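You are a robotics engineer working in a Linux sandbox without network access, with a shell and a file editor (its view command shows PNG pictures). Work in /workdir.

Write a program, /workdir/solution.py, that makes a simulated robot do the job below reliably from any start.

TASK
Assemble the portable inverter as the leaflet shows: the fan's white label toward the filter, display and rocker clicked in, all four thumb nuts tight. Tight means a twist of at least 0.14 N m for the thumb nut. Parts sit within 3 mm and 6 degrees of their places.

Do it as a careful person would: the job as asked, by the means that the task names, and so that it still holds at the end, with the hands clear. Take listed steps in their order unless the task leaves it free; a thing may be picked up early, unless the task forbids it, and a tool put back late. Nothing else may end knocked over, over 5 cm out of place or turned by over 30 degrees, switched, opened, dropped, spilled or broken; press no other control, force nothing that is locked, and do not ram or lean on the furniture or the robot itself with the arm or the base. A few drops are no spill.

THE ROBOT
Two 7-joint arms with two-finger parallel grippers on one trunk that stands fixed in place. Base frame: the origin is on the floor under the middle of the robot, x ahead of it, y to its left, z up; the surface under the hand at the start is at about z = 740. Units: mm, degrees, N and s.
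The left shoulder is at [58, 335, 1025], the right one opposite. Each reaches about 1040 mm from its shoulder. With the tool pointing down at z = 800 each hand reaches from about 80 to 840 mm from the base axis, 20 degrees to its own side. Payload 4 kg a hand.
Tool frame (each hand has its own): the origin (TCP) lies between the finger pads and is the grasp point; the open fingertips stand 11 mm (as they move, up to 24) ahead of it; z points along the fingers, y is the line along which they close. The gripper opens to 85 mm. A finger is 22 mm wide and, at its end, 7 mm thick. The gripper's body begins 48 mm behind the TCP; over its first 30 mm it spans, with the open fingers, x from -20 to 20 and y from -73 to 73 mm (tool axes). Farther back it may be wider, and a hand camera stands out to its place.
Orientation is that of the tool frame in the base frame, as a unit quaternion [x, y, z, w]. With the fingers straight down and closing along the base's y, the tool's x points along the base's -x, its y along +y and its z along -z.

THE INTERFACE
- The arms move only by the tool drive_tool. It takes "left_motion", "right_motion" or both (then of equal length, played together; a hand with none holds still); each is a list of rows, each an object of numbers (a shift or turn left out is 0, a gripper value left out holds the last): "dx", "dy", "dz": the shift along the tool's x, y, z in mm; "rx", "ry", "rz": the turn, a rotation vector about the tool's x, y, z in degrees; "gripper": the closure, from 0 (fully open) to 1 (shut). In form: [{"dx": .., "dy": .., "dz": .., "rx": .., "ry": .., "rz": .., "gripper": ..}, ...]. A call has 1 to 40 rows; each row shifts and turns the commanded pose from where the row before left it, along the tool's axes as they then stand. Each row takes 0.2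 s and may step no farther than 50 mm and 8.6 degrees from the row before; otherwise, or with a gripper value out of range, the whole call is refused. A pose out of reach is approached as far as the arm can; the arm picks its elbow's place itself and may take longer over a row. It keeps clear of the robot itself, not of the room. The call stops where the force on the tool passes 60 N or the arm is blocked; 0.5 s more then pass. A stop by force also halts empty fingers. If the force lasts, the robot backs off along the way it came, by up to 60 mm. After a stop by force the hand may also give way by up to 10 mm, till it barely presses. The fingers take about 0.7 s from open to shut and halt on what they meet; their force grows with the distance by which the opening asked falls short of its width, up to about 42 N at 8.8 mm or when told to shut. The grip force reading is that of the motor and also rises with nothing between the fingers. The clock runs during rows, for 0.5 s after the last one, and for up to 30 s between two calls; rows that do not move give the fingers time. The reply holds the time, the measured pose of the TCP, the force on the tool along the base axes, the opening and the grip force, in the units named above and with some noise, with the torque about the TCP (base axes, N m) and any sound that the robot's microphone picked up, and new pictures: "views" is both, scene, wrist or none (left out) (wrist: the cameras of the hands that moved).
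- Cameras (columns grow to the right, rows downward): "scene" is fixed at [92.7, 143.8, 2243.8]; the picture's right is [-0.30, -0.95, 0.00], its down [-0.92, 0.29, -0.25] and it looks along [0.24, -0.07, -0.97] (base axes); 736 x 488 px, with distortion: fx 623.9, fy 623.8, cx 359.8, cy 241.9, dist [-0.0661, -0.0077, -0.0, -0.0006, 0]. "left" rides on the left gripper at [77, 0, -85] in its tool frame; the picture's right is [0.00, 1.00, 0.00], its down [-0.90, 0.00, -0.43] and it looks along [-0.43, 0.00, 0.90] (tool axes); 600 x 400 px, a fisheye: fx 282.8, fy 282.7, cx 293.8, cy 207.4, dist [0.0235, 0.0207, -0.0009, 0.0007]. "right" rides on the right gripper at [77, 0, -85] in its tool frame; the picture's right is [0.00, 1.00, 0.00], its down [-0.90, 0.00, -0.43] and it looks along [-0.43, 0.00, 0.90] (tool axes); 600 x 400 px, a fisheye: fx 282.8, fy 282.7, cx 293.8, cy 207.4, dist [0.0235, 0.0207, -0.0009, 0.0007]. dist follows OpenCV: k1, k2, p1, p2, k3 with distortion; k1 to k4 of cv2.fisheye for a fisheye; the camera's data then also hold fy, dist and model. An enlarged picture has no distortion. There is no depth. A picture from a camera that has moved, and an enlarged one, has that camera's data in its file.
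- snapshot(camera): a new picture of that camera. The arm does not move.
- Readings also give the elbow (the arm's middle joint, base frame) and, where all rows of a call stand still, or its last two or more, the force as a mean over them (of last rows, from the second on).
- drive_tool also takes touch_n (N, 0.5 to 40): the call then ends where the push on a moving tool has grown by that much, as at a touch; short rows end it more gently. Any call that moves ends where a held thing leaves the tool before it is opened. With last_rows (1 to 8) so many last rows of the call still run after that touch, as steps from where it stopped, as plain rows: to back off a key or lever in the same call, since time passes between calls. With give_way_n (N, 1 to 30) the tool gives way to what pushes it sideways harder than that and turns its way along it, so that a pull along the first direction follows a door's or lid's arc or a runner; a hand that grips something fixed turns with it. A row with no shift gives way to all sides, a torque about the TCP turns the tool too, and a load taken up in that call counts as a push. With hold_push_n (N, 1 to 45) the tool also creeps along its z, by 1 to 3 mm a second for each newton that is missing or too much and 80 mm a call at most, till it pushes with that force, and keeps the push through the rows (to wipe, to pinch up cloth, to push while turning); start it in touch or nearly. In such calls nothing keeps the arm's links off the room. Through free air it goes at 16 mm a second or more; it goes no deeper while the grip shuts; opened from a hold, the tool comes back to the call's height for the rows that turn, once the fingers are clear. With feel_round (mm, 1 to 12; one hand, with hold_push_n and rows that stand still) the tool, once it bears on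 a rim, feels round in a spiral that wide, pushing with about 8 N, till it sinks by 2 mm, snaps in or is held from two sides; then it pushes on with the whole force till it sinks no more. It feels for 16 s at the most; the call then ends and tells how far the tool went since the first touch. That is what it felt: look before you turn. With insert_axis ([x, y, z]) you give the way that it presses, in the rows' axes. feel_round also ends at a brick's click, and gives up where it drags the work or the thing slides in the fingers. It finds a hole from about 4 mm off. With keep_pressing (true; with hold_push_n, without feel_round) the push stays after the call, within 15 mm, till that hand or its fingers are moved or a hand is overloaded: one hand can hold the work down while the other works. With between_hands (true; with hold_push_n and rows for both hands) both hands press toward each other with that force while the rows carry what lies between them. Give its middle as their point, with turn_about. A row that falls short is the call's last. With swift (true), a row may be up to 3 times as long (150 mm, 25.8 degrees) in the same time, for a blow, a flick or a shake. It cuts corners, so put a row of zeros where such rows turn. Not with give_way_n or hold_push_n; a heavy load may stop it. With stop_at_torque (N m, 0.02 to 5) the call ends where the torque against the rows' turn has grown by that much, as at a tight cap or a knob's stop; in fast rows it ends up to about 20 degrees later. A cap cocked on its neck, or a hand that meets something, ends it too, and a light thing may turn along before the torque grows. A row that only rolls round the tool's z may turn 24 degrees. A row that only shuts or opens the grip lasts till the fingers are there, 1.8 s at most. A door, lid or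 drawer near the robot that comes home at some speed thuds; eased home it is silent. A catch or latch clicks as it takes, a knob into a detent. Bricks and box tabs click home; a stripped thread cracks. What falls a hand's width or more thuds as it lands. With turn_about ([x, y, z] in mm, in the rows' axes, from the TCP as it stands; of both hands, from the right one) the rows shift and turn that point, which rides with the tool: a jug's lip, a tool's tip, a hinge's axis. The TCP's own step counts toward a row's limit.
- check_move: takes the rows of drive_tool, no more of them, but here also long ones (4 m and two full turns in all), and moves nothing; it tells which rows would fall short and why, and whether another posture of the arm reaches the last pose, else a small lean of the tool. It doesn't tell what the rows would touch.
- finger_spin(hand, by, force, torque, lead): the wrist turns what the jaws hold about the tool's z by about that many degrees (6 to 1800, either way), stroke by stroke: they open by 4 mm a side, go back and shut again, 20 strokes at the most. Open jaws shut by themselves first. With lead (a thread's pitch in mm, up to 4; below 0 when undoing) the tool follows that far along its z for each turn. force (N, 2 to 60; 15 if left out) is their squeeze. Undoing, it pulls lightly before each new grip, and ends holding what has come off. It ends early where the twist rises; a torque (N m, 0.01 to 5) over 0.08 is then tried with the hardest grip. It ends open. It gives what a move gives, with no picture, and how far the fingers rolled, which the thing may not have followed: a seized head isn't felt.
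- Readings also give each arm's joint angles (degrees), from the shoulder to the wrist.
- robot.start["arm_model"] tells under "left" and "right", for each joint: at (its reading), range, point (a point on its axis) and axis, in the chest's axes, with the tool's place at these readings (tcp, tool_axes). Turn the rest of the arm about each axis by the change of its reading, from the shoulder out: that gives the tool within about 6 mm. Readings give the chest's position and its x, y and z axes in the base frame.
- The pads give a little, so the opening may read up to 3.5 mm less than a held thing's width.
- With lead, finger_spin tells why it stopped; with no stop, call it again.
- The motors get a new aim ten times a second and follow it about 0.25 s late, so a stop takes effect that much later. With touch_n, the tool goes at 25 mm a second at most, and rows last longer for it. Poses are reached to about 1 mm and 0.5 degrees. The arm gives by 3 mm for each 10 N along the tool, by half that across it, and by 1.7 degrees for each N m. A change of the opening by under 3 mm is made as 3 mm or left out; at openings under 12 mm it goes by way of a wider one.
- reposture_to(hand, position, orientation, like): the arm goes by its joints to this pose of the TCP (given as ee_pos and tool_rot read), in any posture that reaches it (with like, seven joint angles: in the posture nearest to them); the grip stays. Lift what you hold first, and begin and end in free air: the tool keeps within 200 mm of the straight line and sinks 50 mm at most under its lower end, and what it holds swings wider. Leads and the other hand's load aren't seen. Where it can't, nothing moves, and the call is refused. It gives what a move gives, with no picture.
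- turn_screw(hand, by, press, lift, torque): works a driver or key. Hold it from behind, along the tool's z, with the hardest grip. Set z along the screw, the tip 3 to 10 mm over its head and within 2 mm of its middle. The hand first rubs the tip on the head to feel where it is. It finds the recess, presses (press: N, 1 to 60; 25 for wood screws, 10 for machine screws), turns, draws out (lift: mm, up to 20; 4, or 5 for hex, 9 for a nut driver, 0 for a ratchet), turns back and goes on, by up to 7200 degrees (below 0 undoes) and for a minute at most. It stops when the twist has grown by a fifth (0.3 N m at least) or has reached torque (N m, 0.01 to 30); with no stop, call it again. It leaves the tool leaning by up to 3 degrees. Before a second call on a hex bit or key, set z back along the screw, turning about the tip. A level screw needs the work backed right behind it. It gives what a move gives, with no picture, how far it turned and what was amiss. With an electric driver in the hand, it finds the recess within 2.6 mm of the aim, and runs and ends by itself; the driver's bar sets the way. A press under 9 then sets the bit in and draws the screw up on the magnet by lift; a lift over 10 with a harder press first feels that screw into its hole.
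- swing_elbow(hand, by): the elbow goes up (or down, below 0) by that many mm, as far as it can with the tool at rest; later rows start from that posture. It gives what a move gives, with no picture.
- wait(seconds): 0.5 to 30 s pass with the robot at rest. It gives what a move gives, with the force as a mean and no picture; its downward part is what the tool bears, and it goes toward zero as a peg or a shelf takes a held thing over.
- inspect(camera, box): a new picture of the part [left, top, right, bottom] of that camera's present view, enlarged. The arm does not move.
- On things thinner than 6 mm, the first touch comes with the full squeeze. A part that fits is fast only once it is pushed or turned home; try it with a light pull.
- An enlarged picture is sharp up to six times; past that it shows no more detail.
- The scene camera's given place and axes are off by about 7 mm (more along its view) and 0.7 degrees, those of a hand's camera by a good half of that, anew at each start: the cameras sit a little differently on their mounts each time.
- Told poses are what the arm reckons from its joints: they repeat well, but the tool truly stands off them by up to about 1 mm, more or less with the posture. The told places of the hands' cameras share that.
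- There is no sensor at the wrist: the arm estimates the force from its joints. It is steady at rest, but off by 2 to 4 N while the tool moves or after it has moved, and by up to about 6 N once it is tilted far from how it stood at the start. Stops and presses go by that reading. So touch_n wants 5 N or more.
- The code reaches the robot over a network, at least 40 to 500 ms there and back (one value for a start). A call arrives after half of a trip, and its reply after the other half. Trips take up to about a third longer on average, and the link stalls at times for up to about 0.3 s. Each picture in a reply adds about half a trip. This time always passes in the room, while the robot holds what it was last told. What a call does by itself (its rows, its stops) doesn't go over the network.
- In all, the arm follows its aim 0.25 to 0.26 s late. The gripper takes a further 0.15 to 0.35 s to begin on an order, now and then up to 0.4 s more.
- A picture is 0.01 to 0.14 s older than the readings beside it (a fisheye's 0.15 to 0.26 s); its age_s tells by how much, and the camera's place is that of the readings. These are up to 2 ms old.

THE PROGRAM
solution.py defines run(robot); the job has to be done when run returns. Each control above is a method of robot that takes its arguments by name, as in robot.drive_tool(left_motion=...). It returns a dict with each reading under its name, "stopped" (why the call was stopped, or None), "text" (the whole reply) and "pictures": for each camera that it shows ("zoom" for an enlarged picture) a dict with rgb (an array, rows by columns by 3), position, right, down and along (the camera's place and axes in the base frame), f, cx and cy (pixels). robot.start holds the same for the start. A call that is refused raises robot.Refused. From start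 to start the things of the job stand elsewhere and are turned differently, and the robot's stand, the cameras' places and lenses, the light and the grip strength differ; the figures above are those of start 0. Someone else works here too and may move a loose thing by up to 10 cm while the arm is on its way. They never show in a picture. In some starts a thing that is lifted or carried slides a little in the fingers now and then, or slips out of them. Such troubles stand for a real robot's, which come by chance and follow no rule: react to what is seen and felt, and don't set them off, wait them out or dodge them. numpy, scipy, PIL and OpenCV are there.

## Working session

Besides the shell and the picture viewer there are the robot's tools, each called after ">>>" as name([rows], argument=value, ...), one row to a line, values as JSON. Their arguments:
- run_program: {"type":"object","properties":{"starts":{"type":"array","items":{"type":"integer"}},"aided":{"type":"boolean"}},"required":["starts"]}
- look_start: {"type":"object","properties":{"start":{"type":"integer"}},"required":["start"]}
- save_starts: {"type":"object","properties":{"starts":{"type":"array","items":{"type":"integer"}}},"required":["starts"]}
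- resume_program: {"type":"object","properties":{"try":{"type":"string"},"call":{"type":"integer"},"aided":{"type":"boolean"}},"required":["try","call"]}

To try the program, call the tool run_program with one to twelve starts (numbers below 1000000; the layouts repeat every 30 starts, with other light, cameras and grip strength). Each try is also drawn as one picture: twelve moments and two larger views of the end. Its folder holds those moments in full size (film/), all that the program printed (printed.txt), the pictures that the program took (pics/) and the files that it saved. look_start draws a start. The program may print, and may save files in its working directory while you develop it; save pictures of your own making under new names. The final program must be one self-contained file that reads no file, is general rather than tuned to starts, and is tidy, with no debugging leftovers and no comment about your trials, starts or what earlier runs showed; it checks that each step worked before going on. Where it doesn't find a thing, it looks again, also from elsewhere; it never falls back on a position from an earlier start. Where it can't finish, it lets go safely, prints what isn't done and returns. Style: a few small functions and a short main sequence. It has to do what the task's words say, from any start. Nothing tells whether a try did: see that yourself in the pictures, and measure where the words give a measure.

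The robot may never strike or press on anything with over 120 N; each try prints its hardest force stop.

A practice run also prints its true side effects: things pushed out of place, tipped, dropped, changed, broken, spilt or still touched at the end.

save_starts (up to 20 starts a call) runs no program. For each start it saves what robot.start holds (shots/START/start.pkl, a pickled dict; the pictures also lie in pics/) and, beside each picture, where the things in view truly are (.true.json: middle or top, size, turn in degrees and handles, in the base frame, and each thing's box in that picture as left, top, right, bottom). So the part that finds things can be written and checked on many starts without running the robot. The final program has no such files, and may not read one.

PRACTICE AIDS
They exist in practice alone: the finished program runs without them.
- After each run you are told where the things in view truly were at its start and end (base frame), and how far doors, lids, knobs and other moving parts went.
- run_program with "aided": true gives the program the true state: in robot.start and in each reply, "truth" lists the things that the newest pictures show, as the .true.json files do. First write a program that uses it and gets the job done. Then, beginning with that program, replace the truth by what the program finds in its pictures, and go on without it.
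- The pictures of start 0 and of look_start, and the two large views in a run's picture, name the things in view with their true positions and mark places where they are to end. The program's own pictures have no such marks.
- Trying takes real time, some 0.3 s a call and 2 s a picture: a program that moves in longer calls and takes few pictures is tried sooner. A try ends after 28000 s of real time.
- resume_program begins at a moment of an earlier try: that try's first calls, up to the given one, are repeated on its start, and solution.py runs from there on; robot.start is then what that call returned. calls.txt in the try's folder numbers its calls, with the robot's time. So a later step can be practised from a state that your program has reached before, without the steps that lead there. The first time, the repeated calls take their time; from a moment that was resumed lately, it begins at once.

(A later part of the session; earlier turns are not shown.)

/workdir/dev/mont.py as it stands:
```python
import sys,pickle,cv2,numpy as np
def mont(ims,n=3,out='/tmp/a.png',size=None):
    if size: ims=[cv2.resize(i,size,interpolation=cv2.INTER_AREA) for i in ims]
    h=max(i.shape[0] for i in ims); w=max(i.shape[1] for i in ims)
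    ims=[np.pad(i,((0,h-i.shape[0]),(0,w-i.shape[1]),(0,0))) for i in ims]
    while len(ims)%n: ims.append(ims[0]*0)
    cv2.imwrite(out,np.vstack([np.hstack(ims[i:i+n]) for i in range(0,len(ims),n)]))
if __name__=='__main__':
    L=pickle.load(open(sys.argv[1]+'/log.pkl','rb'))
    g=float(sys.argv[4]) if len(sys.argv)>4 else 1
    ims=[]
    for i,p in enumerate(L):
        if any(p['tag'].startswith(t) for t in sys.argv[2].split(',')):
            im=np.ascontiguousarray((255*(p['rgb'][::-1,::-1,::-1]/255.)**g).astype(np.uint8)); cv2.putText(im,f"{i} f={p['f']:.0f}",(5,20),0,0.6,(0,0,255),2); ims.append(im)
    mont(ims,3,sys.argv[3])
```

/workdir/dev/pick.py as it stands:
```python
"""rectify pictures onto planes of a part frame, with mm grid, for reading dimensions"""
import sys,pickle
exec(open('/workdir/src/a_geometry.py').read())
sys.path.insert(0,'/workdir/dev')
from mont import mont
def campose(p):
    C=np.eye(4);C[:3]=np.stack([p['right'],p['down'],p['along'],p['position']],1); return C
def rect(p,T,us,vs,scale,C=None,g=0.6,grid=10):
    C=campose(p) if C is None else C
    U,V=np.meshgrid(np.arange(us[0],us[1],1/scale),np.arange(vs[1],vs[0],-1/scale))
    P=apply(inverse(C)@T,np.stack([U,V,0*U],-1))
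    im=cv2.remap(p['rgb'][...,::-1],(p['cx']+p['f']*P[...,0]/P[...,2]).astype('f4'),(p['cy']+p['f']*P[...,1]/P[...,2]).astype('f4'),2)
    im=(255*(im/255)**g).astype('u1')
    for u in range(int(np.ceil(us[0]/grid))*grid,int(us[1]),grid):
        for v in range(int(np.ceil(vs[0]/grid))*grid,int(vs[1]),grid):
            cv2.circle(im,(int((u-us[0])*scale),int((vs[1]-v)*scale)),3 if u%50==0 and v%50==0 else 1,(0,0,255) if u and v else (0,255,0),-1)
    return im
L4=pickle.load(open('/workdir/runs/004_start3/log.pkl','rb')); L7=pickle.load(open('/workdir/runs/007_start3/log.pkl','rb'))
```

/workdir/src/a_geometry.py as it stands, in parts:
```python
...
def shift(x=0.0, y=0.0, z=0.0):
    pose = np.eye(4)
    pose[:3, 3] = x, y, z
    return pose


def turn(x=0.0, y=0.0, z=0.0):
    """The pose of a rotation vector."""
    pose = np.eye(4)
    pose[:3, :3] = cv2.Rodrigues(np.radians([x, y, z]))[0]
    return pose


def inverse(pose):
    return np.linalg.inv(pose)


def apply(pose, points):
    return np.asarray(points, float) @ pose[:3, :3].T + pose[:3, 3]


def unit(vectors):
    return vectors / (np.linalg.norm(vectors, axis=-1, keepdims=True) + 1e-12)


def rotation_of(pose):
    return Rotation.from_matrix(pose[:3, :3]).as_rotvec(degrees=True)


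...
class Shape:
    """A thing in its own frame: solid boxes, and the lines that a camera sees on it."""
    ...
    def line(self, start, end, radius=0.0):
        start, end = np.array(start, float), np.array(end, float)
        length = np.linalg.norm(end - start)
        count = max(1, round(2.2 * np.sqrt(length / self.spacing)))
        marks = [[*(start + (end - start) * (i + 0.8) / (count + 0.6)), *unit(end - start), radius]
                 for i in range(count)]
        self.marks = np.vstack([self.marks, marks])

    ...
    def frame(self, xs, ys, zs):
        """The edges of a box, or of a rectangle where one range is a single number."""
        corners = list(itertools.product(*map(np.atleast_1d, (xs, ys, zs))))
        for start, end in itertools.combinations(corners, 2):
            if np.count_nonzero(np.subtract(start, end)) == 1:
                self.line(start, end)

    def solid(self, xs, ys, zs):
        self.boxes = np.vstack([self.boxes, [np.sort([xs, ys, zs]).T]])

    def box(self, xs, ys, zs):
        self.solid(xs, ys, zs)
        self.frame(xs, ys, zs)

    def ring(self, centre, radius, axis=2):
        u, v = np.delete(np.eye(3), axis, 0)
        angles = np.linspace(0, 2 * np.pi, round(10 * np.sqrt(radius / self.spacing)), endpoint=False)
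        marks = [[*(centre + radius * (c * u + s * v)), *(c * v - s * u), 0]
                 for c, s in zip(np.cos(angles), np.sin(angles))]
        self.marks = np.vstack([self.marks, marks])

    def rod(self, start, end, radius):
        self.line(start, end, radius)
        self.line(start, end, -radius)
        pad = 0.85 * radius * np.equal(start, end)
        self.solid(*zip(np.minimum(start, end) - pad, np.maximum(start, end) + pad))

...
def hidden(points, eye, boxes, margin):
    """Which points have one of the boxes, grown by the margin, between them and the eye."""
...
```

View /tmp/a.png

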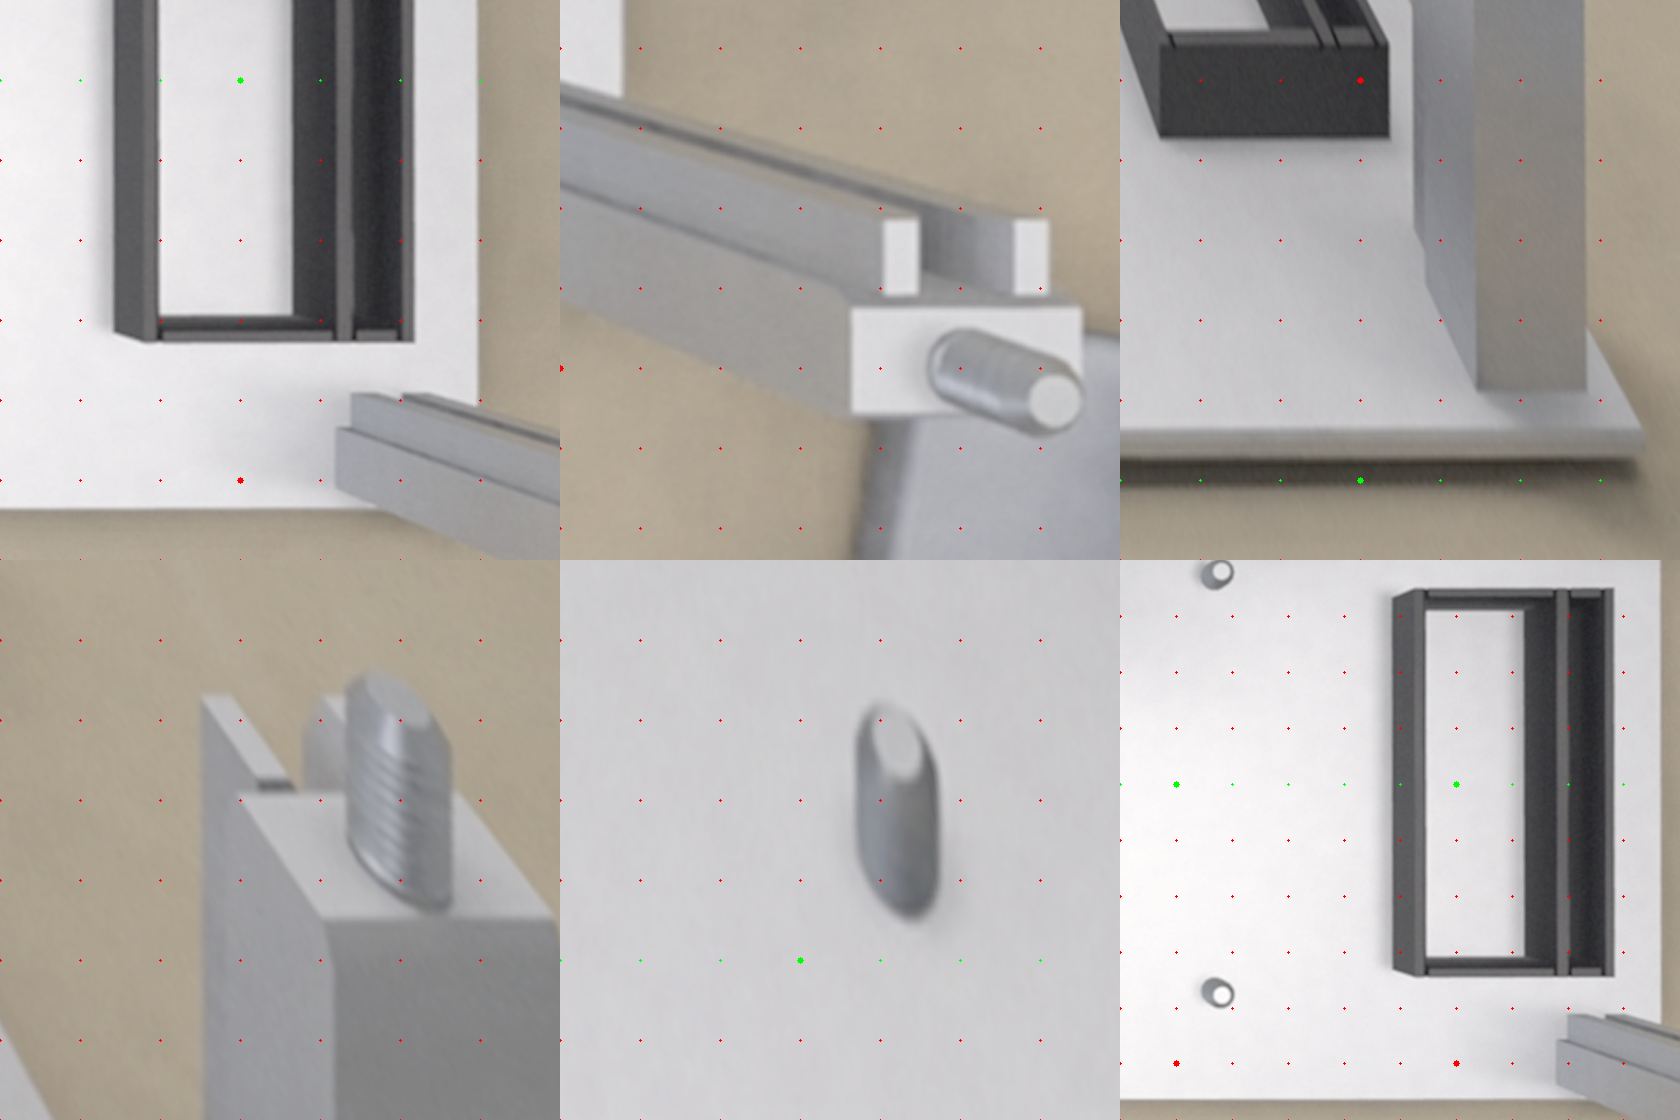

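```bash
cd /workdir; cat > src/c_edges.py <<'E'

# ---------------------------------------------------------------- fitting shapes to pictures

FLAT, FREE = (0, 1, 5), (0, 1, 2, 3, 4, 5)  # freedoms: shifts along and turns about x, y, z


def camera_pose(picture):
    pose = np.eye(4)
    pose[:3] = np.stack([picture[key] for key in ("right", "down", "along", "position")], 1)
    return pose


def sample(image, pixels, outside=0):
    flat = np.asarray(pixels, np.float32).reshape(-1, 2)
    padded = np.pad(flat, ((0, 1024 - len(flat) % 1024), (0, 0))).reshape(-1, 1024, 2)
    values = cv2.remap(image, padded, None, cv2.INTER_LINEAR, borderValue=outside)
    return values.reshape(-1, *image.shape[2:])[:len(flat)].reshape(pixels.shape[:-1] + image.shape[2:])


class View:
    """An enlarged picture, its camera's pose, and the (pose, shape) pairs that block the sight."""

    def __init__(self, picture, pose, blockers=()):
        self.rgb, self.focal = picture["rgb"], picture["f"]
        self.centre = np.array([picture["cx"], picture["cy"]])
        self.pose, self.eye, self.blockers = pose, pose[:3, 3], list(blockers)
        self.image = cv2.GaussianBlur(self.rgb.astype(np.float32), (0, 0), 0.7)
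        slopes = np.linalg.norm(self.image[::4, 2:] - self.image[::4, :-2], axis=2) / 2
        self.grain = max(1.5, 2.2 * float(np.percentile(slopes, 40)))

    def project(self, points):
        local = (points - self.eye) @ self.pose[:3, :3]
        return self.centre + self.focal * local[..., :2] / np.maximum(local[..., 2:], 1)

    def sees(self, points, others=(), border=4):
        pixels = self.project(points)
        seen = ((pixels > border) & (pixels < np.array(self.rgb.shape[1::-1]) - 1 - border)).all(1)
        for pose, shape in [*self.blockers, *others]:
            back = inverse(pose)
            seen[seen] = ~hidden(apply(back, points[seen]), apply(back, self.eye), shape.boxes, 0.8)
        return seen


def marks_from(view, shape, pose):
    """Places and directions of the shape's marks, round outlines as this view has them."""
    points, ways = apply(pose, shape.marks[:, :3]), shape.marks[:, 3:6] @ pose[:3, :3].T
    return points + shape.marks[:, 6:] * unit(np.cross(ways, points - view.eye)), ways


def visible_marks(view, shape, pose, others=()):
    points, ways = marks_from(view, shape, pose)
    seen = view.sees(points, others) & (np.abs((unit(points - view.eye) * ways).sum(1)) < 0.97)
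    back = inverse(pose)
    seen[seen] = ~hidden(apply(back, points[seen]), apply(back, view.eye), shape.boxes, -0.05)
    return seen


def scan_across(view, points, ways, reach):
    """Slope of the picture across each mark, and pixels across it per mm that it moves."""
    pixels = view.project(points)
    along = unit(view.project(points + 0.1 * ways) - pixels)
    across = along[:, ::-1] * [-1, 1]
    grid = pixels[:, None] + np.arange(-reach - 1, reach + 2)[:, None] * across[:, None]
    limit = np.array(view.rgb.shape[1::-1]) - 1
    colours = sum(sample(view.image, np.clip(grid + k * along[:, None], 0, limit)) for k in (-3, -1, 1, 3)) / 4
    slopes = np.linalg.norm(colours[:, 2:] - colours[:, :-2], axis=2) / (2 * view.grain)
    gains = np.stack([((view.project(points + 0.1 * axis) - pixels) * across).sum(1) / 0.1 for axis in np.eye(3)], 1)
    return slopes, gains


def scan(views, shape, pose, reach, others):
    """Slopes across all marks in sight, and how the six freedoms move the marks."""
    slopes, gains = [], []
    for view in views:
        points, ways = marks_from(view, shape, pose)
        seen = visible_marks(view, shape, pose, others)
        slope, gain = scan_across(view, points[seen], ways[seen], reach)
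        levers = points[seen] - apply(pose, shape.middle())
        slopes.append(slope)
        gains.append(np.hstack([gain, np.radians(np.cross(levers, gain))]))
    return np.vstack(slopes), np.vstack(gains)


def nearest_edges(slopes, spread):
    """For each mark, the offset in pixels of the likeliest edge and how clear that edge is."""
    left, middle, right = slopes[:, :-2], slopes[:, 1:-1], slopes[:, 2:]
    clear = np.where((middle >= left) & (middle > right), middle ** 2 / (1 + middle ** 2), 0)
    offsets = np.arange(middle.shape[1]) - middle.shape[1] // 2 + np.clip(
        (right - left) / (2 * np.maximum(2 * middle - left - right, 1e-6)), -0.5, 0.5)
    best = (clear * middle ** 0.25 * np.exp(-0.5 * (offsets / spread) ** 2)).argmax(1)
    rows = np.arange(len(best))
    return offsets[rows, best], clear[rows, best]


def moved(shape, pose, step):
    middle = apply(pose, shape.middle())
    return shift(*(middle + step[:3])) @ turn(*step[3:]) @ shift(*-middle) @ pose


@dataclass
class Fit:
    pose: np.ndarray
    support: float  # share of the marks in sight that lie on an edge of the picture


def refine(views, shape, pose, freedoms=FLAT, others=(), spreads=(4, 3, 2, 1.5, 1, 1)):
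    """Draws the shape onto the nearest edges."""
    for spread in spreads:
        slopes, gains = scan(views, shape, pose, int(2 * spread) + 2, others)
        if len(slopes) < 12:
            return Fit(pose, 0.0)
        offsets, clear = nearest_edges(slopes, spread)
        gains, step = gains[:, freedoms], np.zeros(len(freedoms))
        for _ in range(4):
            weights = clear ** 2 / (1 + ((offsets - gains @ step) / (0.7 * spread)) ** 2) ** 2
            weighted = gains.T * weights
            step = np.linalg.solve(weighted @ gains + 0.3 * np.eye(len(step)), weighted @ offsets)
        pose = moved(shape, pose, step @ np.eye(6)[list(freedoms)])
    return Fit(pose, float(np.sum(clear * np.exp(-0.5 * ((offsets - gains @ step) / 1.2) ** 2)) / (len(clear) + 5)))


def snap(views, shape, pose, spans, others=()):
    """The pose within the spans of the six freedoms that puts most marks on edges."""
    spans = np.array(spans, float)
    gains = scan(views, shape, pose, 1, others)[1]
    if len(gains) < 12:
        return pose
    reach = int(np.clip(np.percentile(np.linalg.norm(gains * spans, axis=1), 90) * 1.5, 6, 150))
    slopes, gains = scan(views, shape, pose, reach, others)
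    peaks = (slopes == ndimage.maximum_filter1d(slopes, 3, axis=1)) * slopes ** 2 / (3 + slopes ** 2)
    random = np.random.default_rng(0)
    steps = random.uniform(-1, 1, (3000, 6)) * spans
    steps[0] = 0
    for blur in np.geomspace(max(reach / 12, 1.5), 1.0, 6):
        fade = np.exp(-0.5 * (np.arange(-int(2 * blur), int(2 * blur) + 1) / blur) ** 2)
        merit = np.exp(ndimage.grey_dilation(np.log(peaks + 1e-3), structure=np.log(fade)[None]))
        merit[:, [0, -1]] = 0
        columns = np.clip(np.rint(steps @ gains.T).astype(int) + reach, 0, 2 * reach)
        best = steps[np.argsort(-merit[np.arange(len(merit)), columns].sum(1))[:40]]
        steps = np.vstack([best, np.repeat(best, 30, 0) + random.normal(size=(1200, 6)) * spans * blur / reach])
    return moved(shape, pose, steps[0])


def fit(views, shape, pose, spans, others=()):
    """Finds the shape near a pose; a span of 0 fixes that freedom."""
    freedoms = tuple(np.flatnonzero(spans))
    starts = pose, snap(views, shape, pose, spans, others)
    return max((refine(views, shape, start, freedoms, others) for start in starts), key=lambda found: found.support)

E
cat > dev/ba.py <<'E'
exec(open('/workdir/dev/pick.py').read()); exec(open('/workdir/src/c_edges.py').read())
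import types,os
np.set_printoptions(precision=2,suppress=True,linewidth=200)
def P6(x): return shift(*x[:3])@turn(*x[3:])
def V6(T): return np.r_[T[:3,3],rotation_of(T)]
def rough_hand(o=85):
    s=Shape()
    for g in(1,-1):
        s.solid((-11,11),(g*o/2,g*(o/2+14)),(-30,11)); s.solid((-20,20),(g*(o/2-15),g*(o/2+32)),(-80,-25))
    return s
def overlay(view,items,g=0.6,up=1,others=()):
    im=np.ascontiguousarray((255*(view.rgb[...,::-1]/255)**g).astype('u1'))
    if up>1: im=cv2.resize(im,None,fx=up,fy=up,interpolation=cv2.INTER_CUBIC)
    for k,(shape,pose) in enumerate(items):
        P,W=marks_from(view,shape,pose); s=visible_marks(view,shape,pose,others)
        a=view.project(P[s]); t=unit(view.project(P[s]+0.1*W[s])-a)
        for u,v in zip((a+.5)*up-.5,t): cv2.line(im,tuple(((u-2.5*v)*16).astype(int)),tuple(((u+2.5*v)*16).astype(int)),[(0,0,255),(0,255,0),(255,0,255),(0,255,255)][k%4],1,cv2.LINE_AA,4)
    return im[::-1,::-1]
def bundle(pics,build,dims,pose,mount,free_mount=False,pose_prior=(10,10,.01,.01,.01,10),fixed=(),spreads=(6,5,4,3,2,2,1.5,1,1,1),span=(5,5,5,1,1,2),arm_prior=(.5,.5,.5,.06,.06,.06),others=(),dim_prior=2.0,quiet=False):
    dims=dict(dims); d0=dict(dims); keys=[k for k in dims if k not in fixed]; mount={h:m.copy() for h,m in mount.items()}
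    groups={}; 
    for p in pics: p['g']=groups.setdefault(tuple(np.round(p['tool'].ravel(),2)),len(groups))
    arm=np.zeros((len(groups),6)); dp=np.zeros(6)
    B=lambda d:build(types.SimpleNamespace(**d))
    def cam(p,a,m): return p['tool']@P6(a)@inverse(p['tool'])@campose(p)@P6(m)
    def part(dp): return shift(*dp[:3])@pose@turn(*dp[3:])
    views=[View(p,campose(p),[(p['tool'],rough_hand())] if not p.get('self') else []) for p in pics]
    def setcam(v,C): v.pose=C; v.eye=C[:3,3]
    shape=B(dims); init={}
    if span is not None:
      for g in range(len(groups)):
        vs=[v for v,p in zip(views,pics) if p['g']==g]
        for v,p in zip(views,pics): setcam(v,cam(p,arm[p['g']],mount[p['hand']]))
        init[g]=fit(vs,shape,pose,span,others).pose
    n=len(keys)+18+arm.size; o=len(keys)
    for it,sp in enumerate(spreads):
        shape=B(dims); var=[B({**dims,k:dims[k]+1e-5}) for k in keys]
        Js,rs,cs=[],[],[]
        for p,v in zip(pics,views):
            a,m=arm[p['g']],mount[p['hand']]; C=cam(p,a,m); setcam(v,C); T=part(dp)
            T0=init[p['g']] if it==0 and init else T
            s=visible_marks(v,shape,T0,others); P0,W=marks_from(v,shape,T0); P=marks_from(v,shape,T)[0][s]
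            sl,g=scan_across(v,P0[s],W[s],int(2*sp)+2); off,cl=nearest_edges(sl,sp); off=off+((P0[s]-P)*g).sum(1)
            J=np.zeros((len(P),n))
            for i,sv in enumerate(var):
                if len(sv.marks)==len(shape.marks): J[:,i]=((marks_from(v,sv,T)[0][s]-P)*g).sum(1)/1e-5
            for i,e in enumerate(np.eye(6)*1e-3):
                J[:,o+i]=((apply(part(dp+e)@inverse(T),P)-P)*g).sum(1)/1e-3
                if free_mount: J[:,o+6+6*(p['hand']=='right')+i]=((apply(C@inverse(cam(p,a,m+e)),P)-P)*g).sum(1)/1e-3
                J[:,o+18+6*p['g']+i]=((apply(C@inverse(cam(p,a+e,m)),P)-P)*g).sum(1)/1e-3
            Js.append(J);rs.append(off);cs.append(cl)
        J,r,c=np.vstack(Js),np.hstack(rs),np.hstack(cs)
        pw=1/np.r_[[dim_prior]*o,pose_prior,[50]*12,np.tile(arm_prior,len(arm))]**2
        x0=np.r_[[dims[k]-d0[k] for k in keys],dp,np.zeros(12),arm.ravel()]
        x=np.zeros(n)
        for k in range(5):
            w=c**2/(1+((r-J@x)/(0.7*sp))**2)**2 if k or it or not init else c**2
            H=(J.T*w)@J+np.diag(pw); x=np.linalg.solve(H,(J.T*w)@r-pw*x0)
        for i,k in enumerate(keys): dims[k]+=x[i]
        dp+=x[o:o+6]; mount['left']+=x[o+6:o+12]; mount['right']+=x[o+12:o+18]; arm+=x[o+18:].reshape(-1,6)
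    sd=np.sqrt(np.diag(np.linalg.inv(H)))
    if not quiet:
        print(' '.join(f'{k}={dims[k]:.2f}'+(f'(~{s:.1f})' if s>.15 else '') for k,s in zip(keys,sd)))
        print('pose',part(dp)[:3,3],dp[3:],'support %.2f'%np.mean(c*np.exp(-.5*((r-J@x)/1.2)**2)),'arm rms',arm.std(0))
        if free_mount: print(mount,sd[o+6:o+18])
    shape=B(dims)
    for p,v in zip(pics,views): setcam(v,cam(p,arm[p['g']],mount[p['hand']]))
    return dims,part(dp),mount,views,shape,arm
E
cat > dev/m_chassis.py <<'E'
exec(open('/workdir/dev/ba.py').read())
def build(d):
    s=Shape(2)
    s.box((-d.L,d.L),(-d.W,d.W),(d.z0,d.z1))
    for a,b in itertools.product((1,-1),(1,-1)):
        s.box((a*d.px0,a*d.px1),(b*d.py0,b*d.py1),(d.z1,d.pz-2))
        s.frame((a*d.px0,a*d.px1),(b*d.ty0,b*d.ty1),d.pz); s.solid((a*d.px0,a*d.px1),(b*d.ty0,b*d.ty1),(d.z1,d.pz))
        for x0,x1,x2 in((d.r0,d.r1,d.t1),(d.r3,d.r2,d.t2)):
            s.solid((a*x0,a*x1),(b*d.ry,b*d.py0),(d.z1,d.rz-4)); s.solid((a*x0,a*x2),(b*d.ry,b*d.py0),(d.z1,d.rz))
            s.frame((a*x0,a*x2),(b*d.ry,b*d.py0),d.rz)
            for x in(x0,x1): s.line((a*x,b*d.ry,d.z1),(a*x,b*d.ry,d.rz-6))
        s.rod((a*d.sx,b*d.sy,d.pz),(a*d.sx,b*d.sy,d.sz-2),d.sr); s.ring((a*d.sx,b*d.sy,d.sz),d.st)
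        x=d.gx+a*d.gd
        s.rod((x,b*d.gy,d.z1),(x,b*d.gy,d.gz-2),d.gr); s.ring((x,b*d.gy,d.gz),d.gt)
    s.frame((d.k0,d.k5),(-d.ky,d.ky),(d.z1,d.kz))
    s.frame((d.k1,d.k2),(-d.ki,d.ki),d.z1); s.frame((d.k3,d.k4),(-d.ki,d.ki),d.z1)
    s.frame((d.u1,d.u2),(-d.ui,d.ui),d.kz); s.frame((d.u3,d.u4),(-d.ui,d.ui),d.kz)
    for xs in((d.k0,d.u1),(d.u2,d.u3),(d.u4,d.k5)): s.solid(xs,(-d.ky,d.ky),(d.z1,d.kz))
    for b in(1,-1): s.solid((d.k0,d.k5),(b*d.ui,b*d.ky),(d.z1,d.kz))
    return s
dims=dict(L=131,W=56,z0=2,z1=5,px0=113,px1=127,py0=45,py1=52.5,ty0=45.7,ty1=52,pz=81,r0=115,r1=118,t1=117.2,r3=125,r2=122,t2=122.8,ry=40,rz=81,sx=120,sy=48.7,sz=92,sr=2.5,st=1.7,gx=-8,gd=60,gy=36.7,gz=12,gr=2.5,gt=1.5,k0=84,k5=117.5,ky=32.8,kz=20,k1=86.5,k2=107.5,k3=110.5,k4=115.5,ki=30.6,u1=85.5,u2=108,u3=109.8,u4=116,ui=31.3)
pics=[p for p in L7+L4 if p['tag'].startswith('chassis')]
dims,T,mount,views,shape,arm=bundle(pics,build,dims,shift(529,-59,740)@turn(z=-69),{'left':np.zeros(6),'right':np.zeros(6)},True,span=(8,8,8,1,1,2),pose_prior=(5,5,.01,.01,.01,5),fixed=('sz',))
print(arm)
pickle.dump(mount,open('/workdir/dev/mount3.pkl','wb'))
mont([overlay(views[i],[(shape,T)],1) for i in (1,4,-8)])
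E
time python3 dev/m_chassis.py
```

```text
L=131.21(~0.4) W=55.86(~0.2) z0=2.30(~0.3) z1=5.54(~0.3) px0=112.52(~0.4) px1=126.64(~0.4) py0=45.24(~0.2) py1=53.25(~0.2) ty0=46.09(~0.2) ty1=52.55(~0.2) pz=81.96 r0=114.52(~0.4) r1=118.04(~0.4) t1=116.64(~0.4) r3=124.63(~0.4) r2=121.13(~0.4) t2=122.52(~0.4) ry=40.69 rz=81.96 sx=119.57(~0.4) sy=49.75(~0.2) sr=2.47 st=1.40 gx=-8.04 gd=60.29(~0.2) gy=36.68 gz=12.50(~0.3) gr=2.47 gt=1.21 k0=83.65(~0.3) k5=117.35(~0.4) ky=32.91 kz=19.56(~0.2) k1=85.96(~0.3) k2=107.01(~0.4) k3=110.06(~0.4) k4=115.10(~0.4) ki=30.66 u1=85.16(~0.3) u2=107.67(~0.4) u3=109.54(~0.4) u4=117.36(~0.4) ui=32.92
pose [529.09 -58.77 740.  ] [-0.   -0.01 -0.28] support 0.87 arm rms [0.15 0.08 0.18 0.02 0.02 0.02]
{'left': array([ 4.16, -1.28,  0.99, -0.22, -0.01,  0.27]), 'right': array([ 2.68,  4.17, -4.23,  0.28,  0.1 ,  0.39])} [0.21 0.18 0.81 0.02 0.03 0.07 0.25 0.22 0.85 0.03 0.04 0.07]
[[-0.06  0.09 -0.08 -0.   -0.04 -0.02]
 [-0.14  0.11 -0.38 -0.01 -0.02 -0.  ]
 [-0.24 -0.07 -0.03  0.02 -0.   -0.  ]
 [ 0.18 -0.11  0.25  0.04 -0.   -0.01]
 [ 0.05  0.03  0.24 -0.01  0.03 -0.  ]
 [ 0.19  0.03  0.09 -0.01  0.04  0.03]
 [ 0.01 -0.07 -0.1  -0.03 -0.    0.01]
 [-0.05 -0.02  0.05 -0.02  0.01  0.01]
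 [ 0.13 -0.11 -0.21 -0.   -0.02  0.01]
 [-0.02  0.12 -0.12  0.   -0.02 -0.02]
 [ 0.27 -0.07 -0.19  0.01  0.01  0.  ]
 [ 0.02  0.02  0.05  0.01  0.01 -0.04]
 [ 0.08  0.05  0.31  0.03  0.03 -0.01]
 [-0.27  0.03 -0.08 -0.02  0.03  0.01]
 [-0.16  0.04  0.13 -0.03 -0.01  0.02]
 [ 0.07 -0.13  0.2   0.02 -0.02 -0.02]
 [ 0.12  0.06  0.05 -0.01  0.01  0.  ]
 [-0.2   0.02 -0.19  0.   -0.01  0.04]]
real	0m18.849s
user	0m24.146s
sys	0m0.375s
```

View /tmp/a.png

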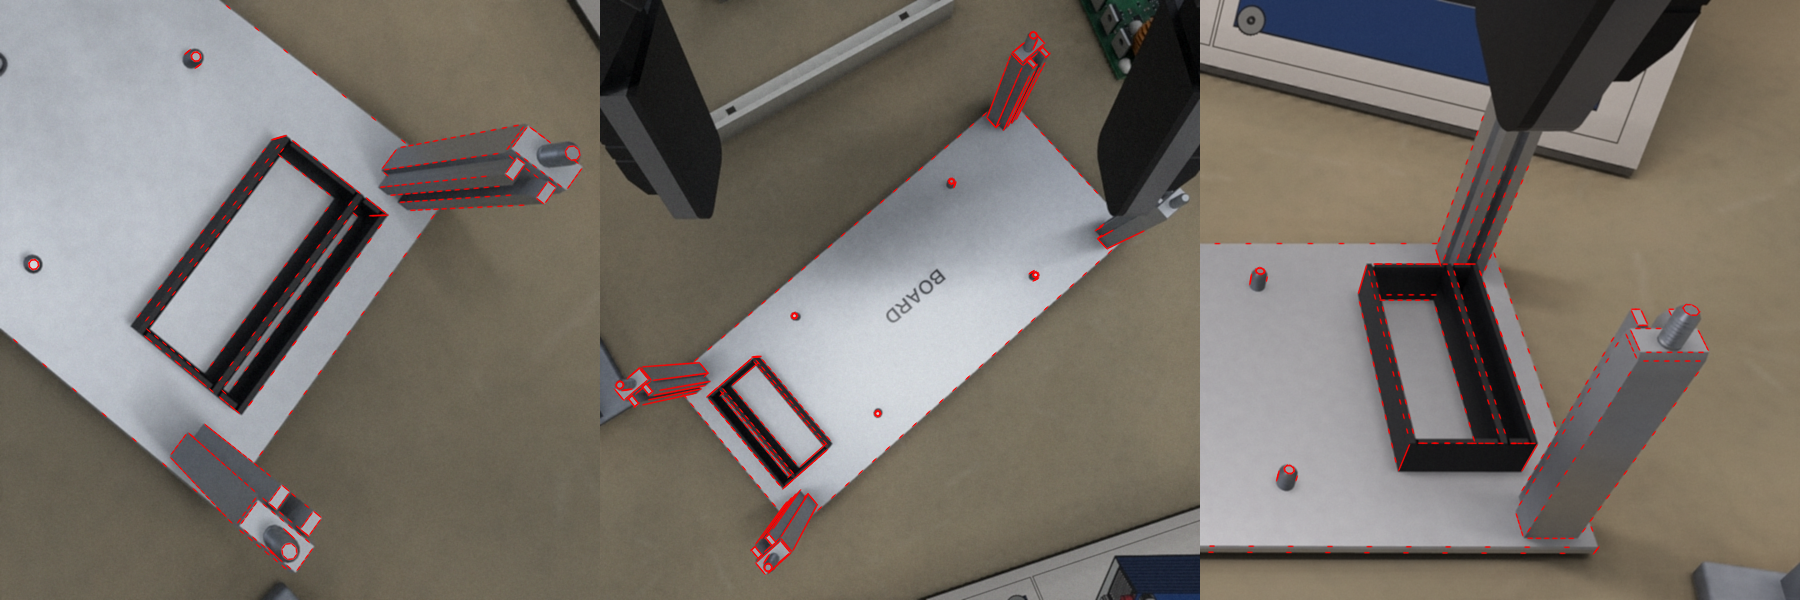

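```bash
cd /workdir; sed -i "s/fixed=('sz',)/fixed=('sz','L','u4','ui')/; /^print(arm)/d" dev/m_chassis.py; python3 dev/m_chassis.py | tee dev/dims_chassis.txt
cat > dev/m_finger.py <<'E'
exec(open('/workdir/dev/ba.py').read())
mount=pickle.load(open('/workdir/dev/mount3.pkl','rb'))
def build(d):
    s=Shape(0.5)
    for b in(1,-1):
        Y=lambda y,z:b*(y+d.k*(z+8)/37)
        def ln(p,q): s.line((p[0],Y(p[1],p[2]),p[2]),(q[0],Y(q[1],q[2]),q[2]))
        ln((d.w,d.y1,d.z0),(d.w,d.y1,5)); ln((d.w,d.y2,d.z0),(d.w,d.y2,5)); ln((-d.w,d.y0,d.z0+8),(-d.w,d.y0,5)); ln((d.w,d.y0,d.z0),(d.w,d.y0,5))
        ln((d.w,d.y1,d.z0),(d.w,d.y2,d.z0)); ln((10,d.y0+.5,d.z1),(10,d.y2-.5,d.z1))
    return s
ims=[]
for h in('left','right'):
  pics=[dict(p,self=1) for p in L7 if p['tag']=='finger' and p['hand']==h]
  for pp in ([pics[:2],pics[2:]] if h=='right' else [pics]):
    dims,T,_,views,shape,arm=bundle(pp,build,dict(w=11,y0=42.6,y1=43.8,y2=50,z0=-26.5,z1=9,k=0),pp[0]['tool'],mount,pose_prior=(2,2,.01,.01,.01,.01),arm_prior=[.001]*6,span=None,spreads=(12,10,8,5,4,3,2,1,1),fixed=('w',))
    print(pp[0]['opening'],V6(inverse(pp[0]['tool'])@T))
  ims+=[overlay(v,[(shape,T)],.5) for v in views]
ims+=[(255*(p['rgb'][::-1,::-1,::-1]/255)**.5).astype('u1') for p in L7 if p['tag']=='fingerw'][2::2]
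mont(ims)
E
python3 dev/m_finger.py
```

```text
W=55.76 z0=2.44 z1=5.69 px0=112.34 px1=126.44 py0=45.16 py1=53.17 ty0=46.01 ty1=52.46 pz=81.97 r0=114.33 r1=117.85 t1=116.45 r3=124.43 r2=120.93 t2=122.32 ry=40.62 rz=81.98 sx=119.38 sy=49.66 sr=2.47 st=1.40 gx=-8.03 gd=60.19 gy=36.62 gz=12.63 gr=2.47 gt=1.21 k0=83.51 k5=117.15 ky=32.85 kz=19.70 k1=85.82 k2=106.84 k3=109.88 k4=114.91 ki=30.61 u1=85.05 u2=107.49 u3=109.35
pose [529.09 -58.76 740.  ] [-0.   -0.01 -0.27] support 0.86 arm rms [0.14 0.07 0.17 0.02 0.02 0.02]
{'left': array([ 4.13, -1.26,  1.39, -0.23, -0.  ,  0.26]), 'right': array([ 2.64,  4.21, -3.82,  0.29,  0.1 ,  0.39])} [0.21 0.17 0.16 0.02 0.03 0.07 0.25 0.21 0.2  0.03 0.04 0.07]
y0=42.77 y1=44.36 y2=49.41 z0=-26.45(~0.2) z1=8.86(~0.2) k=-0.01
pose [391.25 530.08 880.9 ] [0. 0. 0.] support 0.88 arm rms [0. 0. 0. 0. 0. 0.]
85.3 [ 0.29 -0.23 -0.    0.    0.    0.  ]
y0=42.72 y1=44.31 y2=49.35 z0=-26.45(~0.2) z1=9.17(~0.3) k=0.02
pose [ 673.28 -435.54  881.1 ] [ 0.  0. -0.] support 0.94 arm rms [0. 0. 0. 0. 0. 0.]
85.3 [ 0.35  0.04  0.    0.    0.   -0.  ]
y0=42.79 y1=44.37 y2=49.42 z0=-26.38(~0.2) z1=9.26(~0.3) k=0.01
pose [ 673.3  -435.52  881.1 ] [ 0.  0. -0.] support 0.93 arm rms [0. 0. 0. 0. 0. 0.]
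85.3 [ 0.32  0.04  0.    0.    0.   -0.  ]
```

View /tmp/a.png

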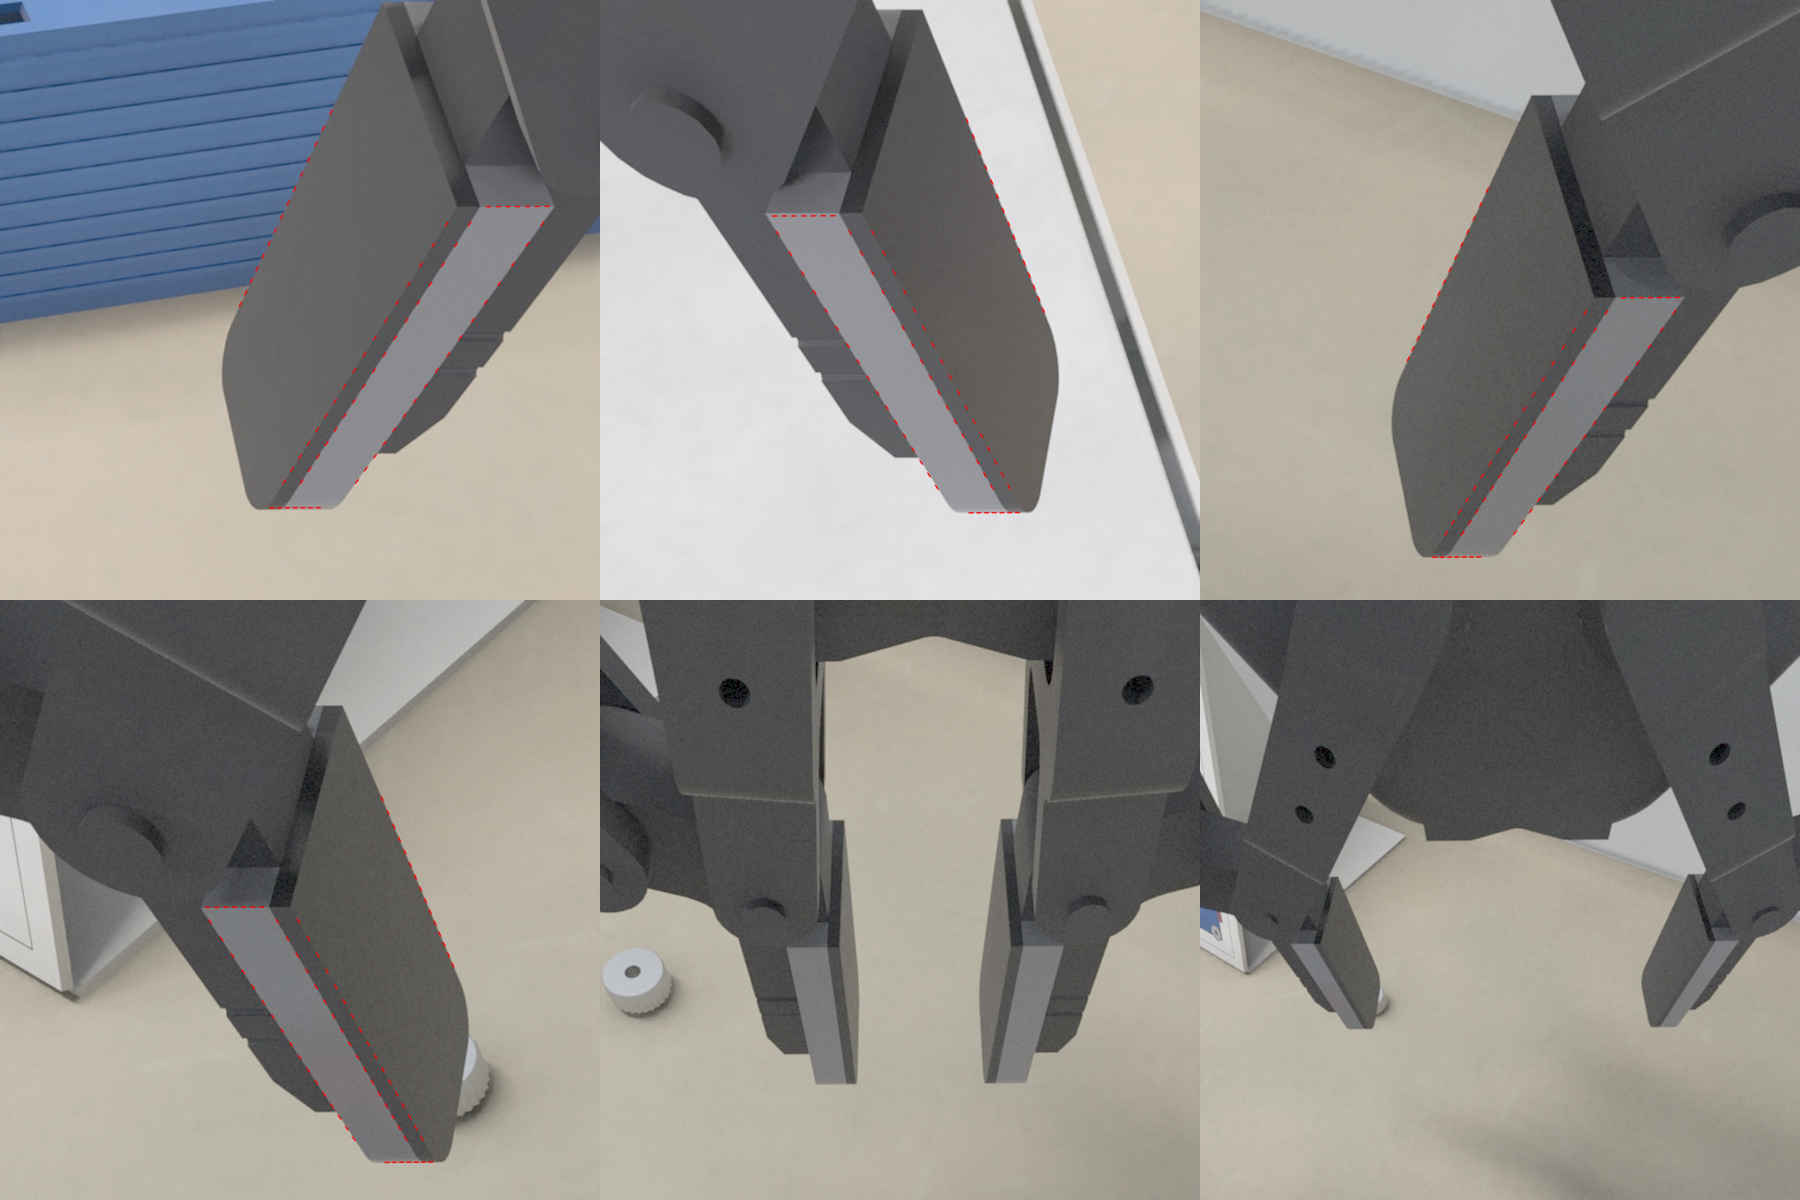

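```bash
cd /workdir
cat >> dev/ba.py <<'E'
mount3=pickle.load(open('/workdir/dev/mount3.pkl','rb'))
def R3(p,T,us,vs,scale,**k): return rect(p,T,us,vs,scale,campose(p)@P6(mount3[p['hand']]),**k)
def tagged(t): return [p for p in L4+L7 if p['tag'] in t.split(',')]
E
python3 - <<'E'
exec(open('/workdir/dev/ba.py').read())
B=shift(359,150,740)@turn(z=182)
a=R3(L4[27],B@shift(z=5),(-95,95),(-50,50),4.5)
b=R3(L4[27],B@shift(z=45),(-95,95),(-50,50),4.5)
c=R3(L4[26],B@shift(z=45),(-95,95),(-50,50),4.5)
d=R3(L7[47],B@shift(y=-41)@turn(x=90),(-95,95),(-10,90),4.5)
C=shift(546,313,740)@turn(z=-99)
e=R3(L4[30],C@shift(z=78.5),(-140,140),(-74,74),3.05)
S=shift(489,-314,740)@turn(z=-79)
f=R3(L4[32],S@shift(z=37),(-95,95),(-60,40),4.5)
Lv=shift(536,-405,746)@turn(z=-90)
g=R3(L4[35],Lv@turn(y=6),(-95,95),(-50,50),4.5)
h=np.vstack([R3(L4[23],shift(376,-56,747)@turn(z=-81),(35,95),(-15,15),14.25)])
mont([a,b,c,d,e,f,g,h],2)
E
```

```text
(no output)
```

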